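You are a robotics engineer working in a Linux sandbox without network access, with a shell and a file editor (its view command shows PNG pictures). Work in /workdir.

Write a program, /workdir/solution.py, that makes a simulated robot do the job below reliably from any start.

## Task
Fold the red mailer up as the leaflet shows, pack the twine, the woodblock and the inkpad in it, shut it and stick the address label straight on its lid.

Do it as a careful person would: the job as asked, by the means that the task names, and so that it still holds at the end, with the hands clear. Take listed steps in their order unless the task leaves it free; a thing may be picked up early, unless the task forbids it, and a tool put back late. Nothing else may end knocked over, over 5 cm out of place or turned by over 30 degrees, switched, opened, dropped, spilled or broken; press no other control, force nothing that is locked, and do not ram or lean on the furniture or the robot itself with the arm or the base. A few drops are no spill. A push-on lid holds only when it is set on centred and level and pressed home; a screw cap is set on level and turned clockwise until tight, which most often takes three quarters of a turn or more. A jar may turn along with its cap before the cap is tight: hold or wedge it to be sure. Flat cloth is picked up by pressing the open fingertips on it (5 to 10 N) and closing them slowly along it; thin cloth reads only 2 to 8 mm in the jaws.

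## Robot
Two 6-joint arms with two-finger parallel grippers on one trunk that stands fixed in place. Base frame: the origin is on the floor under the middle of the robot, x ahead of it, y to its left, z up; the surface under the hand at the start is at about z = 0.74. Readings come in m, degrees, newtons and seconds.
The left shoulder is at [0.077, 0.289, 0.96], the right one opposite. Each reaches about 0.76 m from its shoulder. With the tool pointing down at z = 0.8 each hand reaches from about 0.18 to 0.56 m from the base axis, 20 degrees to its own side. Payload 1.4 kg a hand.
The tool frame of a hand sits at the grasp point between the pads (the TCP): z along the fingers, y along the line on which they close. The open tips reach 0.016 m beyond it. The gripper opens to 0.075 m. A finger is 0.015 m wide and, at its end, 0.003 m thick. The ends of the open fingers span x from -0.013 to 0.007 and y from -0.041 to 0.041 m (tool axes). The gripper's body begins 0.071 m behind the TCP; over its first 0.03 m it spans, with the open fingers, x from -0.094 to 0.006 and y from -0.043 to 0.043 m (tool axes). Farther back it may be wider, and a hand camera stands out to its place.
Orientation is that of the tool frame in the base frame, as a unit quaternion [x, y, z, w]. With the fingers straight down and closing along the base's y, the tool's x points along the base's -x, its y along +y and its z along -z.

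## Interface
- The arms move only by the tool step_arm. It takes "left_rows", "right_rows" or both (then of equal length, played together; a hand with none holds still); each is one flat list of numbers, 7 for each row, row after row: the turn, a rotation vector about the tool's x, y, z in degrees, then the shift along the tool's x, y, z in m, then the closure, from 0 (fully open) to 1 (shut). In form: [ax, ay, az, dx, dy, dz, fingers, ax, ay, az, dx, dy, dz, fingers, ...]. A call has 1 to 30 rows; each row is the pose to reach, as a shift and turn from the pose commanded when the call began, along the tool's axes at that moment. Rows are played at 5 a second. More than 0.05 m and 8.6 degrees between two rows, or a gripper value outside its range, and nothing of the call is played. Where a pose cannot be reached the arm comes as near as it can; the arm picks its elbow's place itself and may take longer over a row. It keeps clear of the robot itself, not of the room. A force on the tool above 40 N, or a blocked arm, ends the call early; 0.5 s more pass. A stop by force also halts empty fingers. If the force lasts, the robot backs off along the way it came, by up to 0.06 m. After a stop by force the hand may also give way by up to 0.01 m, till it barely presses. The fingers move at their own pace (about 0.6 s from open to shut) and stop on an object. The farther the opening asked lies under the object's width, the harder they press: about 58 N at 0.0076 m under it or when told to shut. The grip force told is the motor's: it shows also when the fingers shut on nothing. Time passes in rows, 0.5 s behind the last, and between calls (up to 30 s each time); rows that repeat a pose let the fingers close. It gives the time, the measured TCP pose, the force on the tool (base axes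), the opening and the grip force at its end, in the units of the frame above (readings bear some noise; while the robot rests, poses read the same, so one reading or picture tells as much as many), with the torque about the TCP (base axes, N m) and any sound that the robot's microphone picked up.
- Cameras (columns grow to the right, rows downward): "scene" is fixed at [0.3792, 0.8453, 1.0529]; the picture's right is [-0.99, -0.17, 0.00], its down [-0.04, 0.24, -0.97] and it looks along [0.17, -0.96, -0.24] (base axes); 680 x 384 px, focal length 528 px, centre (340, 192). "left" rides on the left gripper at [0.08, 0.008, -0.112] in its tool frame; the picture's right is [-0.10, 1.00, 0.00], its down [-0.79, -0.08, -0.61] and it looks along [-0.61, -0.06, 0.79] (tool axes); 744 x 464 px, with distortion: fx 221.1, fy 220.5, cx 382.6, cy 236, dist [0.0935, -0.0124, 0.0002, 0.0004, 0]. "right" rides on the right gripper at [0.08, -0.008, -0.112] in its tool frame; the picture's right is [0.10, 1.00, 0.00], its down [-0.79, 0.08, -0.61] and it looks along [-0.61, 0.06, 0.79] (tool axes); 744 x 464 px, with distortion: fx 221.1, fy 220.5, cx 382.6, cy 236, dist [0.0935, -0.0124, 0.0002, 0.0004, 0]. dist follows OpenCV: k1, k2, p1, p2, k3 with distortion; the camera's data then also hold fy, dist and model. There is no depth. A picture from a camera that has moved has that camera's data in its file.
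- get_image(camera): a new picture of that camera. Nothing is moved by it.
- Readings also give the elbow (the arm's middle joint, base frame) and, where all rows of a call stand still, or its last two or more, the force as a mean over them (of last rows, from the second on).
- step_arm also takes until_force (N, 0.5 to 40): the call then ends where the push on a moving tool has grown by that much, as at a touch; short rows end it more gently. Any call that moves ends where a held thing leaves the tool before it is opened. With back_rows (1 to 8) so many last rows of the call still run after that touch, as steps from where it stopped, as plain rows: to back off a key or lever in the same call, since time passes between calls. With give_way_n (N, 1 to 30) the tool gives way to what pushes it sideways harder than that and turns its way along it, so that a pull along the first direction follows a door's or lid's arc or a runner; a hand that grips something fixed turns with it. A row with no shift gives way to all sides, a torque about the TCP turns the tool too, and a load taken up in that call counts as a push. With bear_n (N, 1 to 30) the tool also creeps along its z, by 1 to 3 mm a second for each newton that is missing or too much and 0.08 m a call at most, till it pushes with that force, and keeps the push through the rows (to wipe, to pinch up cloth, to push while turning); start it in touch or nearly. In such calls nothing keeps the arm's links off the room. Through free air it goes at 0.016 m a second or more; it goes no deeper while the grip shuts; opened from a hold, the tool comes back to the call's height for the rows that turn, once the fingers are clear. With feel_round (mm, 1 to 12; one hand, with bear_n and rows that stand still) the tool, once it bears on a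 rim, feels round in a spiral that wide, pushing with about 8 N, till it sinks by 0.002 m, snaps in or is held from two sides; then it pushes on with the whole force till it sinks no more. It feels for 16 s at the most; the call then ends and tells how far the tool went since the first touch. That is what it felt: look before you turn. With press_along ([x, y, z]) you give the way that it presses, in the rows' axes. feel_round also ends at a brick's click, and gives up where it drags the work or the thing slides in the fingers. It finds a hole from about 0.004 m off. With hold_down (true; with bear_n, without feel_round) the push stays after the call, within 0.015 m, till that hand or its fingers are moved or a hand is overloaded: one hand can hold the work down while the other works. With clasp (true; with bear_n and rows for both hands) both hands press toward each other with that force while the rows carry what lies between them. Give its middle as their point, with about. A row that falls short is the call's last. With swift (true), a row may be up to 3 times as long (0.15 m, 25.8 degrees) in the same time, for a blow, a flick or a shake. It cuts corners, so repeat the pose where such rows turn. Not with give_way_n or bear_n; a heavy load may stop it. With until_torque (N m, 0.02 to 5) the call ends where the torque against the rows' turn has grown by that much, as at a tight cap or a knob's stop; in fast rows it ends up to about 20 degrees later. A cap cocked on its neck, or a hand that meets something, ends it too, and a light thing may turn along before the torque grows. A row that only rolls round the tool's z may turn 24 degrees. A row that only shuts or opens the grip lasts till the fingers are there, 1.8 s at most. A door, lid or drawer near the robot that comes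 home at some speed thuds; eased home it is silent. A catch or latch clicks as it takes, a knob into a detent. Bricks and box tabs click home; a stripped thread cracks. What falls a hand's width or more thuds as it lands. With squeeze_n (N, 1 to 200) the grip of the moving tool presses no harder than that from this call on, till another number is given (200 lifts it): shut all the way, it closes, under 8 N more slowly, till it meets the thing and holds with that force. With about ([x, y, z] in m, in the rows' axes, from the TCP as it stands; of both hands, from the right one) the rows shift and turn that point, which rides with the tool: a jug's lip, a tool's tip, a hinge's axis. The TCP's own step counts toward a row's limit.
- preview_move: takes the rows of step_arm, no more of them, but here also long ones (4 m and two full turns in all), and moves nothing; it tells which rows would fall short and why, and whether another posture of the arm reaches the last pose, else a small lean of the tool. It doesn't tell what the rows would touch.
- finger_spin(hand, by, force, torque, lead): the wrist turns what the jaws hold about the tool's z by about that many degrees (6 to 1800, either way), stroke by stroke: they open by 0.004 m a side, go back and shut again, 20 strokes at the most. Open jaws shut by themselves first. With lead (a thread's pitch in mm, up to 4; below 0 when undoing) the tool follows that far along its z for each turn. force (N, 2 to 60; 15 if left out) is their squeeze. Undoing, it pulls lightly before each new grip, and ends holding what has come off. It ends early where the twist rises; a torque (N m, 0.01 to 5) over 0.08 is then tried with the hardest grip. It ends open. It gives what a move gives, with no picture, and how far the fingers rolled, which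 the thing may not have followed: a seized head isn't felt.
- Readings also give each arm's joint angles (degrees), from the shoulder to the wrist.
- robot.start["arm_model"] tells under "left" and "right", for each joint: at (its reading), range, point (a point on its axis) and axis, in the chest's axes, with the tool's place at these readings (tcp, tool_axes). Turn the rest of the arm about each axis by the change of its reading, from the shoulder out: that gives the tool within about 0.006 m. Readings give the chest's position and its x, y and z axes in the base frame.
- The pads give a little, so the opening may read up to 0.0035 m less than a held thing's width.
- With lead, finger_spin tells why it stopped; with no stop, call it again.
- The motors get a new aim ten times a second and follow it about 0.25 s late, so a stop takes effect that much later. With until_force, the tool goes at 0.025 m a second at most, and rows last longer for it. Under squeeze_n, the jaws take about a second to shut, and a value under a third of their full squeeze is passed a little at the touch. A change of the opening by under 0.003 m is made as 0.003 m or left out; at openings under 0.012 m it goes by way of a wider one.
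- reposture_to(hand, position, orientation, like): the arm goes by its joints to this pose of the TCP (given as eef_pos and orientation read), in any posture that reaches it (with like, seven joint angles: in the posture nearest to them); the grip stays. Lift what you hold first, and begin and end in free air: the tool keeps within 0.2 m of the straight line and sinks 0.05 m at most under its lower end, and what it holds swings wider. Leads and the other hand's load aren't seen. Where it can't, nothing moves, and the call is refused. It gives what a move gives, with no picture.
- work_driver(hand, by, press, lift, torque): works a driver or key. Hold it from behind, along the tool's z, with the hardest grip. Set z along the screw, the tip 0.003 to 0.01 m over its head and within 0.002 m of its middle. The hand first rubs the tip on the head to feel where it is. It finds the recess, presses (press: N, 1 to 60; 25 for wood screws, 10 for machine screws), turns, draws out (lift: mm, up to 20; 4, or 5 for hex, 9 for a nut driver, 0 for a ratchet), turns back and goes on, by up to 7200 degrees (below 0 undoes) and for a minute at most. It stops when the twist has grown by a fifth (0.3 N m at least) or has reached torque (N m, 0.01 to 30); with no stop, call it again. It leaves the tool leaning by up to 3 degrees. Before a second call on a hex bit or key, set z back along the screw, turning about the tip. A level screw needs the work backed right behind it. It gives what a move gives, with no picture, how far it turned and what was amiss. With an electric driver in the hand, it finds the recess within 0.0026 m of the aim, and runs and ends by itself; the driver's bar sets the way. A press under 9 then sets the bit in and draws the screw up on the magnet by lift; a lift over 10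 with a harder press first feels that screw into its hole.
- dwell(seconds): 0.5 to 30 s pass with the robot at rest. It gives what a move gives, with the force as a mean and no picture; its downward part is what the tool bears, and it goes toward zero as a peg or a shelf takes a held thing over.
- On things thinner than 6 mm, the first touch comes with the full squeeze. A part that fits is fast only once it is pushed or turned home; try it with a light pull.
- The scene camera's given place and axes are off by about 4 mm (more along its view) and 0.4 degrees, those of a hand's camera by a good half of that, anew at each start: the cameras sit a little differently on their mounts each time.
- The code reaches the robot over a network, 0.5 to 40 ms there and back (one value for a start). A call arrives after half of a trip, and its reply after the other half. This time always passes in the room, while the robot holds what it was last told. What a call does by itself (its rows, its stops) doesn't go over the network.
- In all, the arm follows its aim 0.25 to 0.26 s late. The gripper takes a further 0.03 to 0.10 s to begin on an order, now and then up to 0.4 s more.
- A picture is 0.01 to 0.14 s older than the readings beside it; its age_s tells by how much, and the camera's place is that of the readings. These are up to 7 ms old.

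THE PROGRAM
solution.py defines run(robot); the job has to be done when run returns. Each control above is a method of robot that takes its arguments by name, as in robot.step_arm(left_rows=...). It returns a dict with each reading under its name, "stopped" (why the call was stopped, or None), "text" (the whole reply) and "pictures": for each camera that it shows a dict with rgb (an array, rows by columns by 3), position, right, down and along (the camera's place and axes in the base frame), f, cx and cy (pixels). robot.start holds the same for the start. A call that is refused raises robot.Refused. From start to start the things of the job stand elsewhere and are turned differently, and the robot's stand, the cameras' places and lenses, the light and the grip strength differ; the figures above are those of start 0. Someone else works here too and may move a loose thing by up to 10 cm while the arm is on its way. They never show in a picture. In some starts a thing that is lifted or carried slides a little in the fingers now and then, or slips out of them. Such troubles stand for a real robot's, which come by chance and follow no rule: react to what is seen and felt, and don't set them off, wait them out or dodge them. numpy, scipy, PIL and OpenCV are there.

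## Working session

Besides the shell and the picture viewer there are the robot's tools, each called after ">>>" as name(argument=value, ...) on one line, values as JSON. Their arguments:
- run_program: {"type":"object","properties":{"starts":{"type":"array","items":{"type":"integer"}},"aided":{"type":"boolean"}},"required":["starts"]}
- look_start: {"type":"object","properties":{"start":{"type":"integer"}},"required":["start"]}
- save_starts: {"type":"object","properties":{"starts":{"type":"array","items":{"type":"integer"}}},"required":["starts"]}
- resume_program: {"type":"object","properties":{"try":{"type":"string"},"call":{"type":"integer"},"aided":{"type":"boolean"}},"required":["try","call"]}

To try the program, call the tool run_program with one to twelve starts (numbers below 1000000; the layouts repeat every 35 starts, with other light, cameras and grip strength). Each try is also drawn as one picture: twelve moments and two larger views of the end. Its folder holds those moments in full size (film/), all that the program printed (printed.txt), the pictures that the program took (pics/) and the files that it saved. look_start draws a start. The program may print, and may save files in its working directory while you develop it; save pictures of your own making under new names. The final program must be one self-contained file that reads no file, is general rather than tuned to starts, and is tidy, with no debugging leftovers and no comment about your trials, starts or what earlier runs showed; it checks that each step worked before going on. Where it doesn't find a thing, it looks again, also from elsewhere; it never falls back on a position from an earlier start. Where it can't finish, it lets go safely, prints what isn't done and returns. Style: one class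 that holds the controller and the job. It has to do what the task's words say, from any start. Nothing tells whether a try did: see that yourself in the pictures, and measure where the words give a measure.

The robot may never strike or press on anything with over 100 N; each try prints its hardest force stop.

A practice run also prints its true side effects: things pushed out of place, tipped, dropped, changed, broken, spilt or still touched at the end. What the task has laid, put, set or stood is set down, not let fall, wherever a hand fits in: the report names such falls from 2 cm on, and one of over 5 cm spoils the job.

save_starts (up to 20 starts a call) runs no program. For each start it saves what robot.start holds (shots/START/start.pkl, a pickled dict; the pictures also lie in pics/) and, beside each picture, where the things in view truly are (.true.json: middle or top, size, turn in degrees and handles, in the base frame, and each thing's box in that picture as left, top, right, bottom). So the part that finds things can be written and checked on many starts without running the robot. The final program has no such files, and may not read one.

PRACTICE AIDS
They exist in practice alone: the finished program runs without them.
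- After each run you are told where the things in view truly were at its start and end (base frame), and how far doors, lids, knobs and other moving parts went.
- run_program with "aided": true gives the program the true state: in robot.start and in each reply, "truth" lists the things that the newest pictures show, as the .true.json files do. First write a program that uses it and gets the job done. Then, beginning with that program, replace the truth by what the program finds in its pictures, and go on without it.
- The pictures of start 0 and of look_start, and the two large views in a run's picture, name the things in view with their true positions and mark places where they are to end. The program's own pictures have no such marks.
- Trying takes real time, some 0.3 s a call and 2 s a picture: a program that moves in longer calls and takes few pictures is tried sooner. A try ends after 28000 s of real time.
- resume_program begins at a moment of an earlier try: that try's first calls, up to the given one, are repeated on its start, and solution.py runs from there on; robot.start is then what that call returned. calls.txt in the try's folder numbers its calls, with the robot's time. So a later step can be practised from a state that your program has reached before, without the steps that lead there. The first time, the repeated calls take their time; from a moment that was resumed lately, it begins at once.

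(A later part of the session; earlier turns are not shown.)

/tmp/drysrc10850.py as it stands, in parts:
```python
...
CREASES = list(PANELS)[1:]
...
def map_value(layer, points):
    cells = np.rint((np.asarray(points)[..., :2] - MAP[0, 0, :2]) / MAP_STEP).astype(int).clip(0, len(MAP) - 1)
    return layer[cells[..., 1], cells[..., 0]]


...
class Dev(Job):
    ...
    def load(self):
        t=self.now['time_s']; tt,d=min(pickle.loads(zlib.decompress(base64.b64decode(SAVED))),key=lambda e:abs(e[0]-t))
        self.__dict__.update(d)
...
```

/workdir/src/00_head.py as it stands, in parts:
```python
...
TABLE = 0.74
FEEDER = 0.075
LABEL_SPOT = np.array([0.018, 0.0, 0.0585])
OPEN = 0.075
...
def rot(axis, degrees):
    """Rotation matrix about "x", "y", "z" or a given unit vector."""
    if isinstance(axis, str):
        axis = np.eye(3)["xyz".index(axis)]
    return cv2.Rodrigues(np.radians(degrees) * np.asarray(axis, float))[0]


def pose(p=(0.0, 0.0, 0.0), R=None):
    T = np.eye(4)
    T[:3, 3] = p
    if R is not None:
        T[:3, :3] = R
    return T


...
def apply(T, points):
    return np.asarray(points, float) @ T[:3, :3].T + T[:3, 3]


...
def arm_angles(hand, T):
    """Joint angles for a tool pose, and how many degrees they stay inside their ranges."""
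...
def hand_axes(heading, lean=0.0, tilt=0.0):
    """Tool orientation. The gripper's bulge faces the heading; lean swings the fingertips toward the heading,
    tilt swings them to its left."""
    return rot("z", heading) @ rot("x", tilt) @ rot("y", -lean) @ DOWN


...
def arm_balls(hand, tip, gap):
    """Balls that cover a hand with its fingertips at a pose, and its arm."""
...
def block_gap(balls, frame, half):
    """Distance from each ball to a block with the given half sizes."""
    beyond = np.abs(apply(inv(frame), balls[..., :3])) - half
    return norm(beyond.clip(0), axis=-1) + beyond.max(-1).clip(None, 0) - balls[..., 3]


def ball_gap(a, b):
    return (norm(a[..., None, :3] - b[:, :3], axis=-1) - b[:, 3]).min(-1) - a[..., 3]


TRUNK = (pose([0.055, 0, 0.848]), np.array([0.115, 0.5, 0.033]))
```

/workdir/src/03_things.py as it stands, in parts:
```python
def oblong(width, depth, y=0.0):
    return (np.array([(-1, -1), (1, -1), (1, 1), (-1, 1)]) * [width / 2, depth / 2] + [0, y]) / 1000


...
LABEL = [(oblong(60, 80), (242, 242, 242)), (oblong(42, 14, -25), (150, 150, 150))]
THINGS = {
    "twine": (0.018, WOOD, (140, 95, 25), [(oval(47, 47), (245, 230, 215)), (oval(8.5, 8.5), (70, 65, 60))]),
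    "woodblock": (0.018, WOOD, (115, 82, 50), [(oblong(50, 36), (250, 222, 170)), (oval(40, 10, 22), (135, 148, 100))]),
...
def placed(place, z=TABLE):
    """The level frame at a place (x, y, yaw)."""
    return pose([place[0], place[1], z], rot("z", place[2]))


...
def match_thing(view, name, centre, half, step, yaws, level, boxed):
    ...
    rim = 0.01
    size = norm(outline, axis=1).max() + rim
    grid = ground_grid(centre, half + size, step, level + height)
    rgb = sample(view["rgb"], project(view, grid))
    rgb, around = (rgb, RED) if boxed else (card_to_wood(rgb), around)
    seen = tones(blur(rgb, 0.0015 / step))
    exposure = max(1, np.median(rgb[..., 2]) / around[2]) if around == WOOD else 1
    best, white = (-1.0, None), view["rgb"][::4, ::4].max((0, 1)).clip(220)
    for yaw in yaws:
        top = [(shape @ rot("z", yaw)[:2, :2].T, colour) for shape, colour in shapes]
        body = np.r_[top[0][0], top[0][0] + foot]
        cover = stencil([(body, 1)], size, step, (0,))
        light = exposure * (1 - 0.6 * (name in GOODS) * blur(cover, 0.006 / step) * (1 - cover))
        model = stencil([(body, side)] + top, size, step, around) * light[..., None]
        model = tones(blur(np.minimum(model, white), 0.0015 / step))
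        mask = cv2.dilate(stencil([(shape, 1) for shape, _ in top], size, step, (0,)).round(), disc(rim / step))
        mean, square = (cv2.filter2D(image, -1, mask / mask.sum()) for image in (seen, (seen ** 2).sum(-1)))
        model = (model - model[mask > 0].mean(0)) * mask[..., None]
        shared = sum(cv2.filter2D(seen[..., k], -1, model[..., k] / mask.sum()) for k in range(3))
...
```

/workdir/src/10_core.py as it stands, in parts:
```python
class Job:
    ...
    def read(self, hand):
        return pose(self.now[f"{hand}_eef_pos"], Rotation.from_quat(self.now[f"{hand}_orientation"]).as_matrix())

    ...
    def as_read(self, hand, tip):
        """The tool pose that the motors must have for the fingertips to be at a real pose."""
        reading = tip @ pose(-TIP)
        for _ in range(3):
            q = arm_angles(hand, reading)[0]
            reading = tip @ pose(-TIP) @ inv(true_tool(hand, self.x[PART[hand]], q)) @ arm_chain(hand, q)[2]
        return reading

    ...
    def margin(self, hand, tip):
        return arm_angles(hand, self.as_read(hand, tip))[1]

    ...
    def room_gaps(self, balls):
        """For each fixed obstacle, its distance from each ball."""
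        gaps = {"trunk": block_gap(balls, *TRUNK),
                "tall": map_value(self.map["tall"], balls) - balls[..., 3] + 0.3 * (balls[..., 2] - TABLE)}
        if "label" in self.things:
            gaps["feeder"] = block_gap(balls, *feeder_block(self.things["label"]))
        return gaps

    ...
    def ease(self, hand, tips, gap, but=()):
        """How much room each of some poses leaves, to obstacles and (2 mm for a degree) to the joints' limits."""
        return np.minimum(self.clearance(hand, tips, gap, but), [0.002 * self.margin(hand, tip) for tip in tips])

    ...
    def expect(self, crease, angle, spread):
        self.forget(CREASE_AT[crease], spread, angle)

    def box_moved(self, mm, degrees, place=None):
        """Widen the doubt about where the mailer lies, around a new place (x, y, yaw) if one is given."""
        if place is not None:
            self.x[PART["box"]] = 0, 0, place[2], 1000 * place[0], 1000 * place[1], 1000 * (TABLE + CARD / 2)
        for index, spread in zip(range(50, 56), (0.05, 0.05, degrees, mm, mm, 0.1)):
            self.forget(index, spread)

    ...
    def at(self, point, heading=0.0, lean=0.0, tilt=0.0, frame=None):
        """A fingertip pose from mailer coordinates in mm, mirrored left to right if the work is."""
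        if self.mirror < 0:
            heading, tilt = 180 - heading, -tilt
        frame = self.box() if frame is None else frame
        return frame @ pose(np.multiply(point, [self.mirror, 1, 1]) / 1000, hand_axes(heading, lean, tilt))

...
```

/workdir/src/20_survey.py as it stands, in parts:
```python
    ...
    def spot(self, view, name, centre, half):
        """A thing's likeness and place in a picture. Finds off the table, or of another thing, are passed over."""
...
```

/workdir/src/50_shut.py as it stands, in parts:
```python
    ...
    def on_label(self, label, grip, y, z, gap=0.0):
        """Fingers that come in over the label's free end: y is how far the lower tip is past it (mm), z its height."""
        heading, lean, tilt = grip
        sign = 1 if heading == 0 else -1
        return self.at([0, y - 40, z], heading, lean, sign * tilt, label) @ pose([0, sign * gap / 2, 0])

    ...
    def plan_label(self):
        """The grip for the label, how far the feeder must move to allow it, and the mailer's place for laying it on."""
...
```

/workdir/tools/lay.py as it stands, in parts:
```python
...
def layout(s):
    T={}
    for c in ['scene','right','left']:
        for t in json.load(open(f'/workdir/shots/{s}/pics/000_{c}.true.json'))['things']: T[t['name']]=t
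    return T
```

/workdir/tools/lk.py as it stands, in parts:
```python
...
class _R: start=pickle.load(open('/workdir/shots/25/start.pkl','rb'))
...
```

View /tmp/o.jpg

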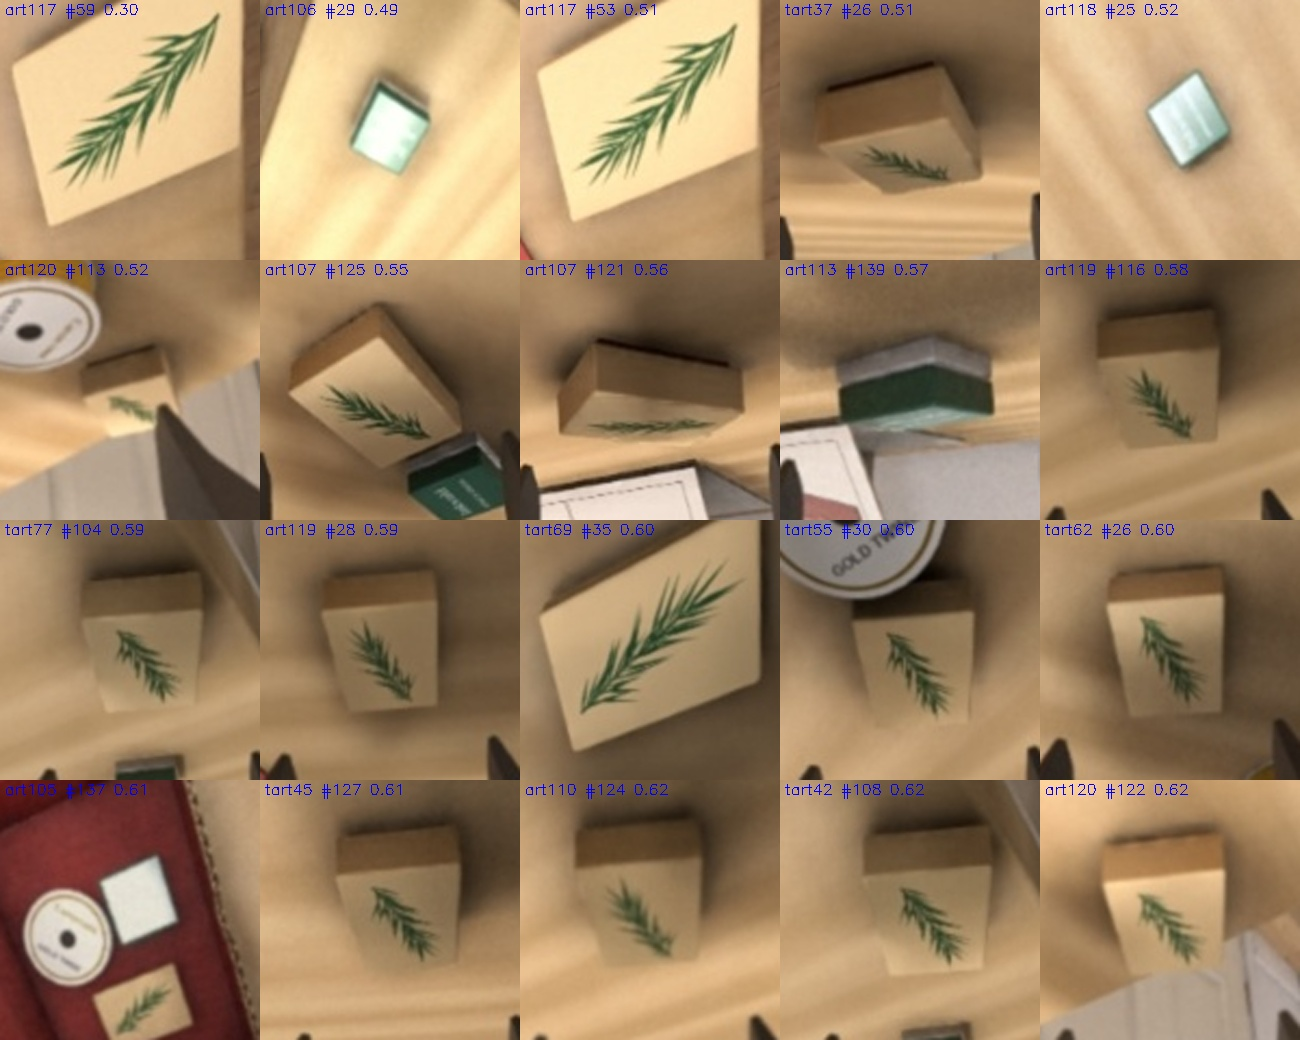

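```bash
cd /workdir && python3 - <<'E'
import sys; sys.path.insert(0,'tools'); from ed import *
sub('03_things',('''    for yaw in yaws:
        top = [(shape @ rot("z", yaw)[:2, :2].T, colour) for shape, colour in shapes]
''','''    for yaw, glare in product(yaws, ([], [GLARE]) if name == "inkpad" else ([],)):
        top = [(shape @ rot("z", yaw)[:2, :2].T, colour) for shape, colour in shapes + glare]
'''),('''THINGS = {
''','''GLARE = oblong(30, 30), (205, 225, 215)
THINGS = {
'''))
E
python3 tools/goods_eval.py '08[2-5]*' /tmp/g2.pkl
```

```text
twine False 118 like [66 78 82 85 87 92] err [4 8 17] false [16 30 37]
twine True 98 like [80 82 85 87 88 93] err [4 7 11] false [0 0 0]
woodblock False 163 like [30 56 62 70 78 91] err [5 10 14] false [25 44 64]
woodblock True 69 like [74 76 78 81 87 94] err [4 7 12] false [0 0 0]
inkpad False 147 like [73 77 82 86 90 94] err [5 9 15] false [14 25 41]
inkpad True 40 like [70 78 80 83 86 89] err [4 7 13] false [0 0 0]
085_start117 #59 woodblock 0.30 10 0
085_start117 #53 woodblock 0.51 8 0
/082_start37 #26 woodblock 0.51 5 0
085_start120 #113 woodblock 0.52 1 0
085_start107 #125 woodblock 0.55 5 0
085_start107 #121 woodblock 0.56 5 0
085_start119 #116 woodblock 0.58 5 0
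/083_start77 #104 woodblock 0.59 6 0
085_start119 #28 woodblock 0.59 5 0
/083_start69 #35 woodblock 0.60 4 0
/082_start55 #30 woodblock 0.60 6 0
/083_start62 #26 woodblock 0.60 3 0
/082_start45 #127 woodblock 0.61 7 0
085_start110 #124 woodblock 0.62 7 0
/082_start42 #108 woodblock 0.62 7 0
085_start120 #122 woodblock 0.62 5 0
```

```bash
cd /workdir && cut -c1-190 runs/085_start138/log.txt | head -70; python3 -c "
import cv2,numpy as np
a=cv2.imread('runs/085_start138/map.jpg'); print(a.shape)
import glob
f=sorted(glob.glob('runs/085_start138/film/*')); print(f)
b=np.vstack([cv2.imread(f[i]) for i in (0,6)])
a=cv2.resize(a,(int(a.shape[1]*b.shape[0]/a.shape[0]),b.shape[0]))
cv2.imwrite('/tmp/o.jpg',np.hstack([a,b]))"; cat src/04_table.py
```

```text
[0] ===== 0 find the things real 0
[58] gauged:  |box [284 -236 -103 0] 
[58]  seen twine 1.09 [422 31] err [0 -2] 0 z749 tilt0
[58]  seen woodblock 1.14 [304 44] err [-1 -3] 0 z749 tilt0
[58]  seen inkpad 0.99 [477 -96] err [-0 -2] 1 z749 tilt0
[58]  seen label 0.57 [85 -590] err [6 -1] 1 z815 tilt0
[65] ===== 1 lay the blank ready real 85
[65] site [390 -135 1] -0.013
[65] site [430 -45 -80] 0.019
[65] site [430 -55 -100] 0.020
[65] site [430 -60 -105] 0.018
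[75]  seen twine 0.83 [424 32] err [2 -1] 0 z749 tilt0
[75] aside twine [425 90] room -0.001 ease 0.062 320 20 0
[78]  seen twine 0.81 [423 32] err [1 -2] 0 z749 tilt0
[82] gripped:    |l [-291 74 4] F[-1 -1 1] g45.7/50
[82] lifted:    |l [-292 73 36] F[1 -1 -2] g45.7/50
[88] down:    |l [-349 63 4] F[-0 -3 7] g45.4/50
[92]  seen inkpad 0.95 [482 -92] err [5 2] -3 z749 tilt0
[92] aside inkpad [285 -20] room 0.000 ease 0.018 270 26 -90
[98]  seen inkpad 0.86 [477 -93] err [0 1] -2 z749 tilt0
[101] gripped:    |l [-182 155 3] F[-2 -4 0] g33.1/51
[102] lifted:    |l [-181 155 37] F[-3 -8 -0] g33.1/51
[109] down:    |l [-211 -49 5] F[-4 -4 17] g33.1/51
[114]  seen woodblock 0.75 [305 44] err [0 -3] -4 z749 tilt0
[114] aside woodblock [310 45] room -0.000 ease 0.046 180 20 -90
[117]  seen woodblock 0.63 [305 46] err [0 -1] -5 z749 tilt0
[121] gripped:    |l [-279 -43 4] F[-0 0 -0] g36.0/51
[122] lifted:    |l [-279 -45 37] F[-0 1 -2] g36.0/51
[126] down:    |l [-280 -39 3] F[-1 -3 6] g36.0/51
[148] slid:  |box [313 -254 -56 0]  |l [-191 56 0] F[2 6 7] g0.0/39 |r [27 115 1] F[2 -4 6] g0.0/35
[160] slid:  |box [357 -162 -14 0]  |l [-220 183 0] F[5 2 9] g0.0/38 |r [71 170 1] F[3 -5 8] g0.0/36
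   !![161] heard: thud lift<slide<lay_ready<c
   !![169] heard: thud slide<lay_ready<chain<
[169] slid:  |box [381 -140 -1 0]  |l [-63 185 -0] F[3 -3 9] g0.0/38 |r [148 -19 1] F[2 -3 7] g0.0/36
[172] ===== 2 raise the front wall real 246
[184] landed:    |r [27 -77 3] F[-3 -5 4] g68.4/2
[186] closed:    |r [25 -77 -1] F[2 -8 18] g67.0/14
[187] roll: front 12   |r [25 -76 4] F[-0 -10 19] g65.5/13
[188] roll: front 19   |r [25 -75 8] F[0 -9 17] g63.4/10
[189] roll: front 27   |r [26 -75 12] F[0 -9 16] g60.8/8
[190] roll: front 34   |r [26 -74 15] F[-0 -10 14] g58.0/5
[194] pried: front 13   |r [25 -83 31] F[3 2 -1] g74.9/0
[198]  look#57 raise_front<chain<expe err [2 -1 0] front 14/13
[208] near:    |r [21 -110 16] F[2 -1 -1] g28.1/0
[209] under:    |r [23 -94 16] F[2 -2 -1] g28.1/0
[211] lifted: front 74   |r [22 -56 52] F[3 -5 -2] g28.4/2
[213]  look#63 raise_front<chain<expe err [2 -0 -0] front 35/35
[217] held: front 129   |l [18 26 -3] F[1 2 19] g0.0/39 |r [22 -30 33] F[2 -4 1] g0.0/39
[220]  look#65 push_wall<raise_front< err [1 -1 0] front 66/65
[222] ===== 3 raise the back wall real 352
[237] landed: front 65 |box [380 -137 -1 0]  |l [-34 240 3] F[-3 7 1] g63.4/3
[239] closed: tuck 2   |l [-34 241 -2] F[-0 9 12] g60.8/9
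[240] roll: tuck 12   |l [-34 241 3] F[-1 10 12] g58.7/10
[241] roll: tuck 20   |l [-34 241 6] F[-1 11 12] g55.8/8
[242] roll: tuck 26   |l [-34 240 9] F[-0 11 11] g52.9/5
[243] roll: tuck 32   |l [-34 240 11] F[-1 13 11] g49.7/4
[247] pried: tuck 12   |l [-34 252 32] F[4 -3 -2] g74.5/0
[250]  look#71 raise_back<chain<exper err [3 2 1] tuck 12/12
[253] near:    |l [-0 271 17] F[0 1 0] g28.1/0
[254] under:    |l [-0 254 14] F[2 1 -1] g28.1/0
[257] grip: back 11 lid 10 tuck 20   |l [0 241 75] F[-2 -1 1] g2.2/51
[261] up: back 94 lid 6 tuck -19   |l [-3 36 202] F[-3 5 -0] g2.2/52 |r [7 -15 -1] F[1 -0 18] g0.0/40
[264]  look#73 lift_lid<raise_back<ch err [2 2 1] back 40/41 lid 2/1
[271] held: back 123 lid -15 |box [378 -141 -3 0]  |l [21 24 40] F[-0 3 5] g0.0/39 |r [8 -18 -1] F[2 -2 19] g0.0/39
[273]  look#75 push_wall<raise_back<c err [2 0 1] back 63/62 lid -14/-12
[276] ===== 4 square both walls real 467
[290] held: front 153 back 150 lid -33 tuck 2 Lfe -44 Lbe -32 Rfe -44 Rbe -32   |l [19 13 21] F[2 7 18] g0.0/40 |r [20 -14 19] F[0 -10 19] g0.0/39
[292]  look#79 square_walls<chain<exp err [0 1 0] front 87/87 back 85/82 lid -16/-13
[295] ===== 5 fold the right side real 507
   !![320] left hand out of reach, : row 13 (row 13: the arm would meet the other arm; short by 0.003 m and 1.0 degrees) grip_card<grip_front<f
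(261, 261, 3)
['runs/085_start138/film/00_0s.png', 'runs/085_start138/film/01_19s.png', 'runs/085_start138/film/02_47s.png', 'runs/085_start138/film/03_75s.png', 'runs/085_start138/film/04_98s.png', 'runs/085_start138/film/05_126s.png', 'runs/085_start138/film/06_148s.png', 'runs/085_start138/film/07_161s.png', 'runs/085_start138/film/08_180s.png', 'runs/085_start138/film/09_213s.png', 'runs/085_start138/film/10_271s.png', 'runs/085_start138/film/11_323s.png']

MAP_STEP = 0.005
MAP = ground_grid((0.5, -0.1), 0.65, MAP_STEP, TABLE)


def map_distance(mask):
    """For each cell of the map, how far away the marked cells are (below 0 among them)."""
    outside, inside = (cv2.distanceTransform(m.astype(np.uint8), cv2.DIST_L2, 5) for m in (~mask, mask))
    return (MAP_STEP * (outside - inside)).clip(-1, 1)


def map_value(layer, points):
    cells = np.rint((np.asarray(points)[..., :2] - MAP[0, 0, :2]) / MAP_STEP).astype(int).clip(0, len(MAP) - 1)
    return layer[cells[..., 1], cells[..., 0]]


def map_table(views, inside, known):
    """Maps of how far each spot is from the table's edge, from anything lying on it, and from anything tall.

    inside: points that are surely on the table; known: cells under things that are kept track of elsewhere."""
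    pictures = np.array([sample(view["rgb"], project(view, MAP)) for view in views])
    wood, card, seen = is_wood(pictures), is_card(pictures), pictures.max(-1) > 85
    warmth = np.log((pictures[..., 1] - pictures[..., 2]).clip(0) + 15)
    best = -np.inf, None
    for turn in np.arange(-60, 60.1, 2):
        total, edges = 0, []
        for normal in (cos_sin(turn), cos_sin(turn - 90)):
            shift = np.rint(2.4 * normal[::-1]).astype(int)
            inner, outer = (lambda a, s=s: np.roll(a, s * shift, (1, 2)) for s in (-1, 1))
            valid = inner(wood) & outer(seen & ~card)
            drop = ((inner(warmth) - outer(warmth)).clip(-0.3, 0.3) * valid).sum(0) / (valid.sum(0) + 1.5)
            depth = MAP[..., :2] @ normal - (inside @ normal).min()
            near = (depth > -0.35) & (depth < -0.01)
            votes = np.bincount((-depth[near] / 0.01).astype(int), drop[near])
            total += votes.max()
            edges.append(depth + 0.01 * (votes.argmax() + 0.5))
        if total > best[0]:
            best = total, np.min(edges, 0)
    edge = best[1]
    covered = (wood.sum(0) < 0.15 * seen.sum(0)) & (edge > 0.02) & ~known
    tall = covered & (is_paper(pictures).sum(0) > 0.3 * seen.sum(0))
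    low, tall = (cv2.morphologyEx(m.astype(np.uint8), cv2.MORPH_OPEN, disc(5)) > 0 for m in (covered, tall))
    return {"edge": edge, "low": map_distance(low), "tall": map_distance(tall)}
```

View /tmp/o.jpg

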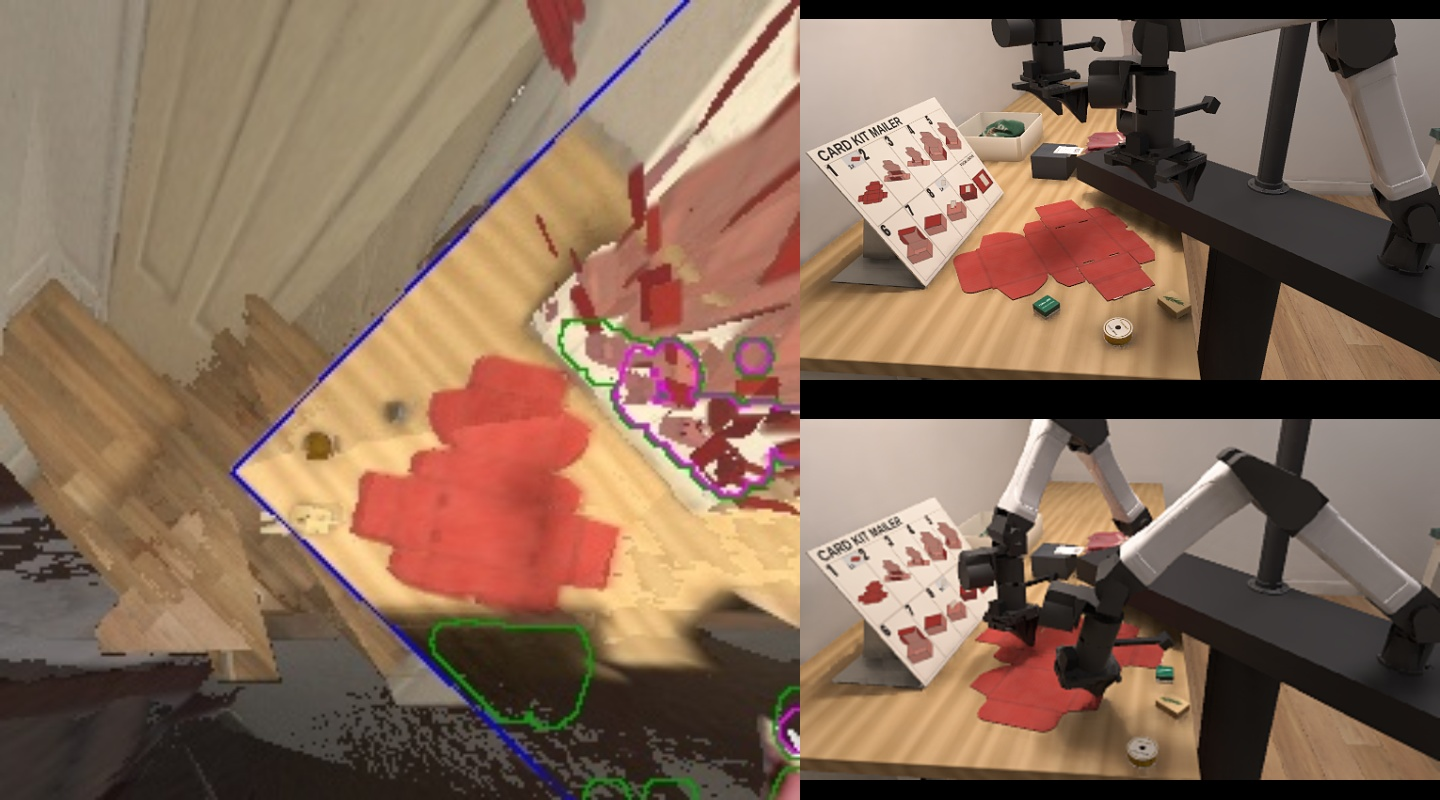

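```bash
cd /workdir && cat src/00_head.py; cat tools/labelplan.py tools/dry.py
```

```text
import re
from contextlib import suppress
from itertools import product

import cv2
import numpy as np
from numpy.linalg import norm
from scipy.linalg import block_diag
from scipy.spatial.transform import Rotation

HANDS = LEFT, RIGHT = "left", "right"
SIDE = {"left": 1.0, "right": -1.0}
OTHER = {"left": "right", "right": "left"}
DOWN = np.diag([-1.0, 1.0, -1.0])
UP = np.array([0.0, 0.0, 1.0])
TABLE = 0.74
FEEDER = 0.075
LABEL_SPOT = np.array([0.018, 0.0, 0.0585])
OPEN = 0.075
TIP = np.array([0.0, 0.0, 0.0155])

# Arm: joint ranges (degrees), joint stiffness (N m a degree) and link lengths (m).
Q_LOW = np.array([-148.0, -88.0, 2.0, -88.0, 2.0, -118.0])
Q_HIGH = np.array([173.0, 118.0, 175.0, 88.0, 178.0, 118.0])
STIFFNESS = np.radians([250.0, 330.0, 270.0, 20.0, 18.0, 12.0])
SLACK = np.array([0.03, 0.03, 0.03, 0.1, 0.1, 0.1])
FLEX = 0.12
JOINT_LEVER = np.array([0.45, 0.4, 0.4, 0.25, 0.2, 0.2])
SHOULDER, UPPER, FORE, FORE_OFF, WRIST, HAND, HAND_OFF = 0.0202, 0.264, 0.2448, 0.06, 0.0735, 0.1668, 0.044


def rot(axis, degrees):
    """Rotation matrix about "x", "y", "z" or a given unit vector."""
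    if isinstance(axis, str):
        axis = np.eye(3)["xyz".index(axis)]
    return cv2.Rodrigues(np.radians(degrees) * np.asarray(axis, float))[0]


def pose(p=(0.0, 0.0, 0.0), R=None):
    T = np.eye(4)
    T[:3, 3] = p
    if R is not None:
        T[:3, :3] = R
    return T


def inv(T):
    return pose(-T[:3, :3].T @ T[:3, 3], T[:3, :3].T)


def apply(T, points):
    return np.asarray(points, float) @ T[:3, :3].T + T[:3, 3]


def raised(T, height):
    return pose(height * UP) @ T


def cos_sin(degrees):
    return np.array([np.cos(np.radians(degrees)), np.sin(np.radians(degrees))])


def turn_of(R):
    """Rotation vector in degrees."""
    return Rotation.from_matrix(R[:3, :3]).as_rotvec(degrees=True)


def turned(vector):
    """Rotation matrix of a rotation vector in degrees."""
    return cv2.Rodrigues(np.radians(np.asarray(vector, float)))[0]


def unit(v):
    v = np.asarray(v, float)
    return v / norm(v, axis=-1, keepdims=True)


def wrap(degrees, period=360.0):
    return (degrees + period / 2) % period - period / 2


def blend(A, B, t):
    return pose(A[:3, 3] + t * (B[:3, 3] - A[:3, 3]), A[:3, :3] @ turned(t * turn_of(inv(A) @ B)))


def arm_base(hand):
    return np.array([0.06, 0.3 * SIDE[hand], 0.96])


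def arm_chain(hand, q):
    """Points on the six joint axes, the axes, and the tool's pose."""
    s = SIDE[hand]
    R = rot("z", -s * q[0])
    points, axes = [arm_base(hand)], [-s * UP]
    for link, angle in (([SHOULDER, 0, 0], q[1]), ([0, 0, UPPER], q[2]), ([-FORE_OFF, 0, FORE], q[3])):
        points.append(points[-1] + R @ link)
        axes.append(R[:, 1])
        R = R @ rot("y", angle)
    points += [points[-1] + WRIST * R[:, 2]] * 2
    axes.append(-s * R[:, 0])
    R = R @ rot("x", -s * (q[4] - 90))
    axes.append(-s * R[:, 2])
    R = R @ rot("z", -s * q[5])
    return np.array(points), np.array(axes), pose(points[-1] + R @ [HAND_OFF, 0, HAND], R)


def arm_angles(hand, T):
    """Joint angles for a tool pose, and how many degrees they stay inside their ranges."""
    s = SIDE[hand]
    wrist = apply(T, [-HAND_OFF, 0, -HAND]) - arm_base(hand)
    heading = np.degrees(np.arctan2(wrist[1], wrist[0]))
    R = rot("z", -heading) @ T[:3, :3]
    pitch = np.degrees(np.arctan2(R[0, 2], R[2, 2])) % 360
    swing = np.degrees(np.arcsin(np.clip(-R[1, 2], -1, 1)))
    roll = np.degrees(np.arctan2(R[1, 0], R[1, 1]))
    out = np.hypot(*wrist[:2]) - SHOULDER - WRIST * np.sin(np.radians(pitch))
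    up = wrist[2] - WRIST * np.cos(np.radians(pitch))
    fore = np.hypot(FORE, FORE_OFF)
    cosine = (out ** 2 + up ** 2 - UPPER ** 2 - fore ** 2) / (2 * UPPER * fore)
    bend = np.arccos(np.clip(cosine, -1, 1))
    lift = np.degrees(np.arctan2(out, up) - np.arctan2(fore * np.sin(bend), UPPER + fore * np.cos(bend)))
    elbow = np.degrees(bend + np.arctan2(FORE_OFF, FORE))
    q = np.array([-s * heading, lift, elbow, pitch - lift - elbow, 90 - s * swing, -s * roll])
    margin = min((q - Q_LOW).min(), (Q_HIGH - q).min(), np.degrees(bend) - 12 - 100 * max(cosine - 1, 0))
    return q, margin


def within_reach(hand, T):
    """A tool pose, turned a little about the fingertips if a joint would be at its limit."""
    for _ in range(16):
        if arm_angles(hand, T)[1] > 1:
            return T
        T = max((T @ pose(TIP, rot(axis, step)) @ pose(-TIP) for axis in "xyz" for step in (-1.5, 1.5)),
                key=lambda near: arm_angles(hand, near)[1])
    raise Trouble(f"the {hand} arm cannot reach that far")


def hand_axes(heading, lean=0.0, tilt=0.0):
    """Tool orientation. The gripper's bulge faces the heading; lean swings the fingertips toward the heading,
    tilt swings them to its left."""
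    return rot("z", heading) @ rot("x", tilt) @ rot("y", -lean) @ DOWN


def hand_balls(gap):
    """Balls (x, y, z, radius in tool axes) that cover fingers, gripper body and camera."""
    balls = [(x, side * (gap * 500 + r / 2), z, r) for side in (-1, 1) for x, z, r in
             ((0, 8, 7), (-5, -8, 11), (-5, -28, 13), (-24, -28, 13), (-6, -54, 17), (-30, -54, 17), (-55, -56, 16),
              (-80, -64, 16))]
    balls += [(x, y, -80, 17) for x in (-8, -32, -56, -80) for y in (-29, 0, 29)]
    balls += [(-44, 0, z, 32) for z in (-105, -135, -165, -195)] + [(-85, 0, -100, 20)]
    balls += [(x, 0, -122, 10) for x in (0, 20, 40, 60)] + [(85, 0, -120, 17)]
    return np.array(balls) / 1000


def arm_balls(hand, tip, gap):
    """Balls that cover a hand with its fingertips at a pose, and its arm."""
    tool = tip @ pose(-TIP)
    points, axes, _ = arm_chain(hand, arm_angles(hand, tool)[0])
    balls = hand_balls(gap)
    out = SIDE[hand] * axes[4]
    wrist = [(*(points[4] + 0.06 * out), 0.038), (*((points[3] + points[4]) / 2 + 0.04 * out), 0.035)]
    arm = [(*(points[3] + t * (points[2] - points[3])), 0.042 + 0.018 * t ** 2) for t in np.linspace(0, 1, 6)]
    arm += [(*(points[2] + t * (points[1] - points[2])), 0.045) for t in (0.2, 0.4)]
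    return np.r_[np.c_[apply(tool, balls[:, :3]), balls[:, 3]], wrist, arm]


def block_gap(balls, frame, half):
    """Distance from each ball to a block with the given half sizes."""
    beyond = np.abs(apply(inv(frame), balls[..., :3])) - half
    return norm(beyond.clip(0), axis=-1) + beyond.max(-1).clip(None, 0) - balls[..., 3]


def ball_gap(a, b):
    return (norm(a[..., None, :3] - b[:, :3], axis=-1) - b[:, 3]).min(-1) - a[..., 3]


TRUNK = (pose([0.055, 0, 0.848]), np.array([0.115, 0.5, 0.033]))


exec(open('/workdir/tools/lk.py').read())
for d in sorted(glob.glob('runs/068*/ck_12.pkl')+glob.glob('runs/07[38]*/ck_12.pkl')+glob.glob("runs/082*/ck_12.pkl")):
    j=Job(_R()); j.__dict__.update(pickle.load(open(d,'rb'))[1]); j.read=lambda h:j.cmd[h]; j.note=lambda *a:print(d[5:-10],str(a[1]).replace('np.float64',''),end=' '); j.mirror=1
    t=time.time(); g,s,p=j.plan_label(); print(p*[1000,1000,1],place_of(j.box())*[1000,1000,1],'%.1fs'%(time.time()-t),end=' ')
    j.box_moved(1,1,p); T=j.on_label(j.label_spot(),g,14,9); j.cmd[RIGHT]=j.as_read(RIGHT,T); j.note=lambda *a:0
    away=[pose(j.way(s))@T for s in((0,-.05,0),(0,-.055,.04))]; D=j.dabs([(0,.016)],[T,*away])[0]
    print(*[('%.0f'%(1000*g[16:].min())) for a in(T,*away) for g in[ball_gap(arm_balls(LEFT,D,0),arm_balls(RIGHT,a,.016))]])
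"""Kinematic dry run of the chain on saved layouts: dry.py first_stage last_stage layouts..."""
import sys,pickle,numpy as np,glob,os,traceback,time,re
sys.path.insert(0,'/workdir'); from tools.lay import layout
src=''.join(open(f).read() for f in sorted(glob.glob('/workdir/src/*.py')) if os.path.basename(f)[0]!='9'); open('/tmp/drysrc%d.py'%os.getpid(),'w').write(src)
exec(compile(src,'/tmp/drysrc%d.py'%os.getpid(),'exec'),globals()); sys.stdout=_out; cv2.setNumThreads(1)
ALL=pickle.load(open('/tmp/all.pkl','rb')); V=os.environ.get('V')
REC=[];i=0
class R:
    def __init__(s,n): s.start=pickle.load(open(f'/workdir/shots/{n}/start.pkl','rb')); s.t=0
    def step_arm(s,**k):
        s.t+=len(k.get('left_rows') or k.get('right_rows'))/35+.5; return s.dwell(0)
    def dwell(s,seconds): s.t+=seconds; return dict(s.start,time_s=s.t,text='click' if j.seated else '',right_grip_force=s.t**30,**{h+'_finger_gap':max(.0065,j.gap[h]) for h in HANDS})
class D(Dev):
    def read(s,h): return s.cmd[h] if hasattr(s,'cmd') else Job.read(s,h)
    def say(s,*a,**k): pass
    seen=save=say
    def note(s,*a):
        if V or a[0] in('REACH','drag') or a[0]=='site' and float(a[2])<.012 or a[0]=='label plan' and a[1][0]<.015 or a[0]=='dabs' and float(a[1])<.02: Dev.note(s,*a)
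        elif a[0]=='aside': print(a[1][0]+('' if float(a[3].split()[1])>.04 else '(room%s)'%a[3].split()[1])+('' if float(a[3].split()[3])>.004 else '-drag'))
    def view(s,*a): return {"rgb":np.zeros(1)}
    def look(s,*c,scan=()):
        for c in scan:
            if c in (('front',0,40),('tuck',0,30)): s.expect(c[0],10,1)
        return [None]
    def holds(s,n): return True
    def look_anew(s): pass
    def pushing(s,h,tip,*a):
        T=Job.pushing(s,h,tip,*a); m=s.margin(h,T)
        if m<3: print('   PUSHMARGIN %.0f'%m,h,arm_angles(h,s.as_read(h,T))[0],where())
        return tip
    def play(s,paths,speed=.24,**k):
        if os.environ.get('REC') and not any(f.name in('go','carry') for f in traceback.extract_stack()):
          for h,st in paths.items():
            for x in st:
                x=x[0] if isinstance(x,tuple) else x
                if x is not None: REC.append((i,h,where(),inv(s.box())@x))
        if V:
          for h,st in paths.items():
            rows=s.rows_to(h,s.legs(h,st,speed)); B=np.array([arm_balls(h,s.real(h,T),g) for T,g in rows]); B=B[:,B[0,:,3]>.0135]
            near={n:round(1000*g.min()) for n,g in s.gaps(h,B).items() if g.min()<(-.006 if n in PANELS else .002)}
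            m=min(arm_angles(h,T)[1] for T,g in rows)
            if near or m<6: print('   CLOSE[%.0f]'%s.now['time_s'],h[0],near,'m%.0f'%m,where())
        return Job.play(s,paths,speed,**k)
def find_thing(v,name,c,half,*a):
    if name=='stuck label': return 1,place_of(j.label_spot(j.box()))
    return (0 if half<.02 and name!='label' else 1),j.things.get(name,np.zeros(3)).copy()
a,b=map(int,sys.argv[1:3])
for n in map(int,sys.argv[3:]):
    print('## layout',n); j=D(R(n)); T=layout(n); pl=lambda k:np.array([*T[k]['centre'][:2],T[k]['yaw']])
    j.things={k:pl(k) for k in GOODS}|{'label':pl('address label')}; j.box_moved(1,1,pl('red mailer'))
    feeder=feeder_block(j.things["label"])[0]
    known = (blank_gap(j.box(), MAP) < 0.02) | (np.linalg.norm(MAP - feeder[:3, 3], axis=-1) < 0.15)
    for k in GOODS: known |= np.linalg.norm(MAP[..., :2] - j.things[k][:2], axis=-1) < 0.05
    x=j.x; j.x=ALL[n][1]; views=[Job.view(j,c,p) for c,p in j.robot.start['pictures'].items()]; j.x=x
    j.map=map_table(views,np.array([j.box()[:2, 3], *(j.things[k][:2] for k in GOODS)]), known); j.park(*HANDS)
    if os.environ.get('REC'):
        j.sites={k:np.array(v[0]) for k,v in SITES.items()}; j.box_moved(1,1,j.sites['walls'])
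        j.things.update(twine=np.array([.585,.335,0]),inkpad=np.array([.5,.32,0]),woodblock=np.array([.6,.26,0]))
    try:
        for i,(name,step) in enumerate(j.steps()):
            if a<=i<=b:
                t0=time.time(); step()
                if V: print('== done',i,name,'cpu %.0f sim %.0f'%(time.time()-t0,j.robot.t))
    except Exception as e: print('EXC',name,repr(e),[f'{f.name}: {f.line[:80 if V else 0]}' for f in traceback.extract_tb(e.__traceback__)[1:] if f.name not in ('move','play','rows_to','<dictcomp>')][-3:])
if REC: pickle.dump(REC,open('/tmp/rec.pkl','wb'))
```

```bash
cd /workdir && cat > /tmp/a.py <<'E'
exec(open('/workdir/tools/lk.py').read())
j=Job(_R()); j.__dict__.update(pickle.load(open('runs/085_start138/ck_02.pkl','rb'))[1]); j.read=lambda h:j.cmd[h]; j.mirror=1; j.note=print
j.things={'label':j.things['label']}; j.box_moved(1,1,j.sites['lid'])
for c in CREASES: j.expect(c,90,1)
label=placed(j.things['label'],TABLE+FEEDER); shoves=[0,.03,.06,.09,.12,.15]
print([map_value(j.map["low"], apply(label, [0, 0.105+s, 0])).round(3) for s in shoves])
res=[]
for grip in product((0,180),range(-70,71,10),(45,38,30)):
    t=np.min([j.ease(RIGHT,[j.on_label(label,grip,y+1000*far,z) for far in shoves],0.03,('feeder','arm')) for y,z in ((8,-3),(-12,5),(12,35))],axis=0)
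    res.append((grip,t))
for k in range(len(shoves)):
    print(shoves[k],[(g,round(1000*t[k])) for g,t in sorted(res,key=lambda r:-r[1][k])[:6]])
j.plan_label()
for way in (1,-1):
  for far in (0,.06,.12):
    T=j.at([0, 38 - 66 * way+1000*far, -16], 90, 8 * way, 0, label); print(way,far,arm_angles(RIGHT,j.as_read(RIGHT,T)),{n:round(1000*g.min()) for n,g in j.room_gaps(arm_balls(RIGHT,T,OPEN)).items()})
from tools.lay import layout
for k,v in layout(33).items():
    if 'mailer' not in k: print(k,np.array(v['centre'])*1000,v.get('size'),v['yaw'])
E
PYTHONPATH=. python3 /tmp/a.py
```

```text
Traceback (most recent call last):
  File "/tmp/a.py", line 1, in <module>
    exec(open('/workdir/tools/lk.py').read())
    ~~~~^^^^^^^^^^^^^^^^^^^^^^^^^^^^^^^^^^^^^
  File "<string>", line 4, in <module>
  File "<string>", line 5, in <module>
ModuleNotFoundError: No module named 'cv2'
```

```bash
cd /workdir && sed -i 's/^from tools.lay/sys.path.insert(0,"."); from tools.lay/' /tmp/a.py && python3 /tmp/a.py
```

```text
[np.float32(0.146), np.float32(0.16), np.float32(0.162), np.float32(0.156), np.float32(0.147), np.float32(0.128)]
0 [((0, -40, 30), 31), ((0, -40, 38), 29), ((0, -40, 45), 26), ((0, -30, 30), 20), ((0, -30, 38), 15), ((0, -30, 45), 12)]
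0.03 [((0, -30, 30), 43), ((0, -30, 38), 38), ((0, -40, 38), 36), ((0, -40, 30), 33), ((0, -20, 30), 30), ((0, -40, 45), 30)]
0.06 [((0, -20, 30), 53), ((0, -30, 38), 45), ((0, -10, 30), 41), ((0, -20, 38), 40), ((0, -30, 30), 35), ((0, -30, 45), 32)]
0.09 [((0, -10, 30), 53), ((0, -20, 38), 50), ((0, -20, 30), 46), ((0, 0, 30), 38), ((0, -10, 38), 37), ((0, -20, 45), 33)]
0.12 [((0, -10, 30), 62), ((0, 0, 30), 49), ((0, -10, 38), 48), ((0, -20, 30), 43), ((0, -20, 45), 41), ((0, -20, 38), 41)]
0.15 [((0, 0, 30), 62), ((0, -10, 30), 62), ((0, -10, 38), 59), ((0, 30, 30), 57), ((0, 40, 30), 55), ((0, 10, 30), 50)]
label plan (np.float64(0.006), (0, -20, 45), np.float64(0.06), np.float64(-65.0))
1 0 (array([-89, 12, 129, 30, 85, -37]), np.float64(45.82339936165033)) {'trunk': 18, 'tall': 146, 'feeder': -16}
1 0.06 (array([-82, 21, 117, 33, 86, -30]), np.float64(55.33954598651792)) {'trunk': 37, 'tall': 137, 'feeder': -16}
1 0.12 (array([-77, 30, 102, 37, 87, -25]), np.float64(50.54864406651008)) {'trunk': 74, 'tall': 144, 'feeder': -16}
-1 0 (array([-73, 47, 77, 61, 94, -21]), np.float64(27.201066664120845)) {'trunk': 118, 'tall': 132, 'feeder': -5}
-1 0.06 (array([-71, 62, 48, 75, 93, -18]), np.float64(13.259361262006436)) {'trunk': 104, 'tall': 122, 'feeder': 55}
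-1 0.12 (array([-68, 80, 14, 91, 93, -16]), np.float64(-38.43863523795127)) {'trunk': 59, 'tall': 92, 'feeder': 115}
twine [422 33 749] [0.047, 0.047, 0.018] 81.0
woodblock [305 47 749] [0.05, 0.036, 0.018] 85.0
inkpad [477 -94 749] [0.034, 0.034, 0.018] -172.0
address label [79 -589 815] [0.06, 0.08, 0.0] -140.0
```

```bash
cd /workdir && cat > /tmp/a.py <<'E'
exec(open('/workdir/tools/lk.py').read())
j=Job(_R()); j.__dict__.update(pickle.load(open('runs/085_start138/ck_02.pkl','rb'))[1]); j.read=lambda h:j.cmd[h]; j.mirror=1; j.note=print
self=j
def laying_room(grip, spot):
    left_arms=np.array([arm_balls(LEFT, pose(spot[:3, 3], hand_axes(heading, lean)), 0)[16:] for heading in (-120, -90, -60) for lean in (15, 40)])
    tip = self.on_label(spot, (*grip[:2], 42), 10, 8)
    balls = arm_balls(RIGHT, tip, 0)
    bulk = balls[norm(balls[:, :3] - tip[:3, 3], axis=1) > 0.06]
    return np.array([0.002 * self.margin(RIGHT, tip), block_gap(bulk, *TRUNK).min(), (bulk[:, 2] - bulk[:, 3]).min() - TABLE,
               block_gap(bulk, spot @ pose(-LABEL_SPOT), (0.089, 0.058, 0.06)).min(), 0.006 + 0.4 * ball_gap(left_arms, balls).min(1).max()])*1000
for lean in (-40,-30,-20):
    print('lean',lean)
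    for yaw in range(-170,-30,15):
        r=[(laying_room((0,lean,45),placed((x,y,yaw))@pose(LABEL_SPOT)),x,y) for x in (.36,.40,.44,.47) for y in (-.12,-.06,0)]
        r.sort(key=lambda e:-e[0].min()); print(yaw,*r[0],'|',*r[2])
E
python3 /tmp/a.py
```

```text
lean -40
-170 [-22 3 46 7 19] 0.4 0 | [-4 -22 46 7 19] 0.36 0
-155 [-54 -25 46 7 23] 0.36 0 | [-76 -6 46 7 23] 0.4 0
-140 [-66 38 46 7 24] 0.47 -0.12 | [-81 46 46 7 24] 0.47 -0.06
-125 [-31 38 46 7 26] 0.47 -0.12 | [-43 3 46 7 26] 0.4 -0.12
-110 [1 58 46 7 28] 0.47 -0.12 | [-6 12 46 7 28] 0.4 -0.12
-95 [23 39 46 7 31] 0.4 -0.12 | [34 72 46 7 31] 0.44 -0.12
-80 [32 59 46 7 32] 0.36 -0.12 | [50 93 46 7 32] 0.4 -0.12
-65 [58 77 46 7 31] 0.36 0 | [75 114 46 7 31] 0.4 -0.06
-50 [65 103 46 7 32] 0.36 -0.12 | [65 141 46 7 32] 0.4 -0.06
-35 [66 134 46 7 31] 0.36 -0.06 | [45 97 46 7 31] 0.47 -0.06
lean -30
-170 [3 4 62 13 15] 0.36 0 | [-11 33 62 13 15] 0.4 0
-155 [-37 -7 62 13 18] 0.36 0 | [-55 20 62 13 18] 0.4 0
-140 [-83 67 62 13 20] 0.47 -0.12 | [-92 41 62 13 20] 0.44 -0.12
-125 [-42 61 62 13 21] 0.47 -0.12 | [-58 68 62 13 21] 0.47 -0.06
-110 [-6 69 62 13 24] 0.47 -0.12 | [-16 32 62 13 24] 0.4 -0.12
-95 [18 46 62 13 26] 0.4 -0.12 | [28 95 62 13 26] 0.47 -0.12
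-80 [20 55 62 13 29] 0.36 -0.12 | [39 81 62 13 29] 0.4 -0.12
-65 [46 67 62 13 29] 0.36 -0.06 | [82 161 62 13 29] 0.47 -0.06
-50 [76 123 62 13 29] 0.4 -0.12 | [89 123 62 13 29] 0.4 0
-35 [75 112 62 13 29] 0.36 -0.06 | [76 112 62 13 29] 0.36 -0.12
lean -20
-170 [6 20 76 23 11] 0.36 0 | [-5 60 76 23 11] 0.4 0
-155 [-27 10 76 23 14] 0.36 0 | [-41 44 76 23 14] 0.4 0
-140 [-68 5 76 23 16] 0.36 0 | [-86 33 76 23 16] 0.4 0
-125 [-56 85 76 23 17] 0.47 -0.12 | [-74 85 76 23 17] 0.47 -0.06
-110 [-16 85 76 23 19] 0.47 -0.12 | [-30 42 76 23 19] 0.4 -0.12
-95 [20 98 76 23 22] 0.47 -0.12 | [13 58 76 23 22] 0.4 -0.12
-80 [29 76 76 23 25] 0.4 -0.06 | [49 105 76 23 25] 0.44 -0.12
-65 [36 57 76 23 26] 0.36 -0.06 | [54 93 76 23 26] 0.4 -0.06
-50 [81 107 76 23 26] 0.4 -0.06 | [99 145 76 23 26] 0.44 -0.06
-35 [87 144 76 23 26] 0.47 -0.06 | [95 91 76 23 26] 0.36 0
```

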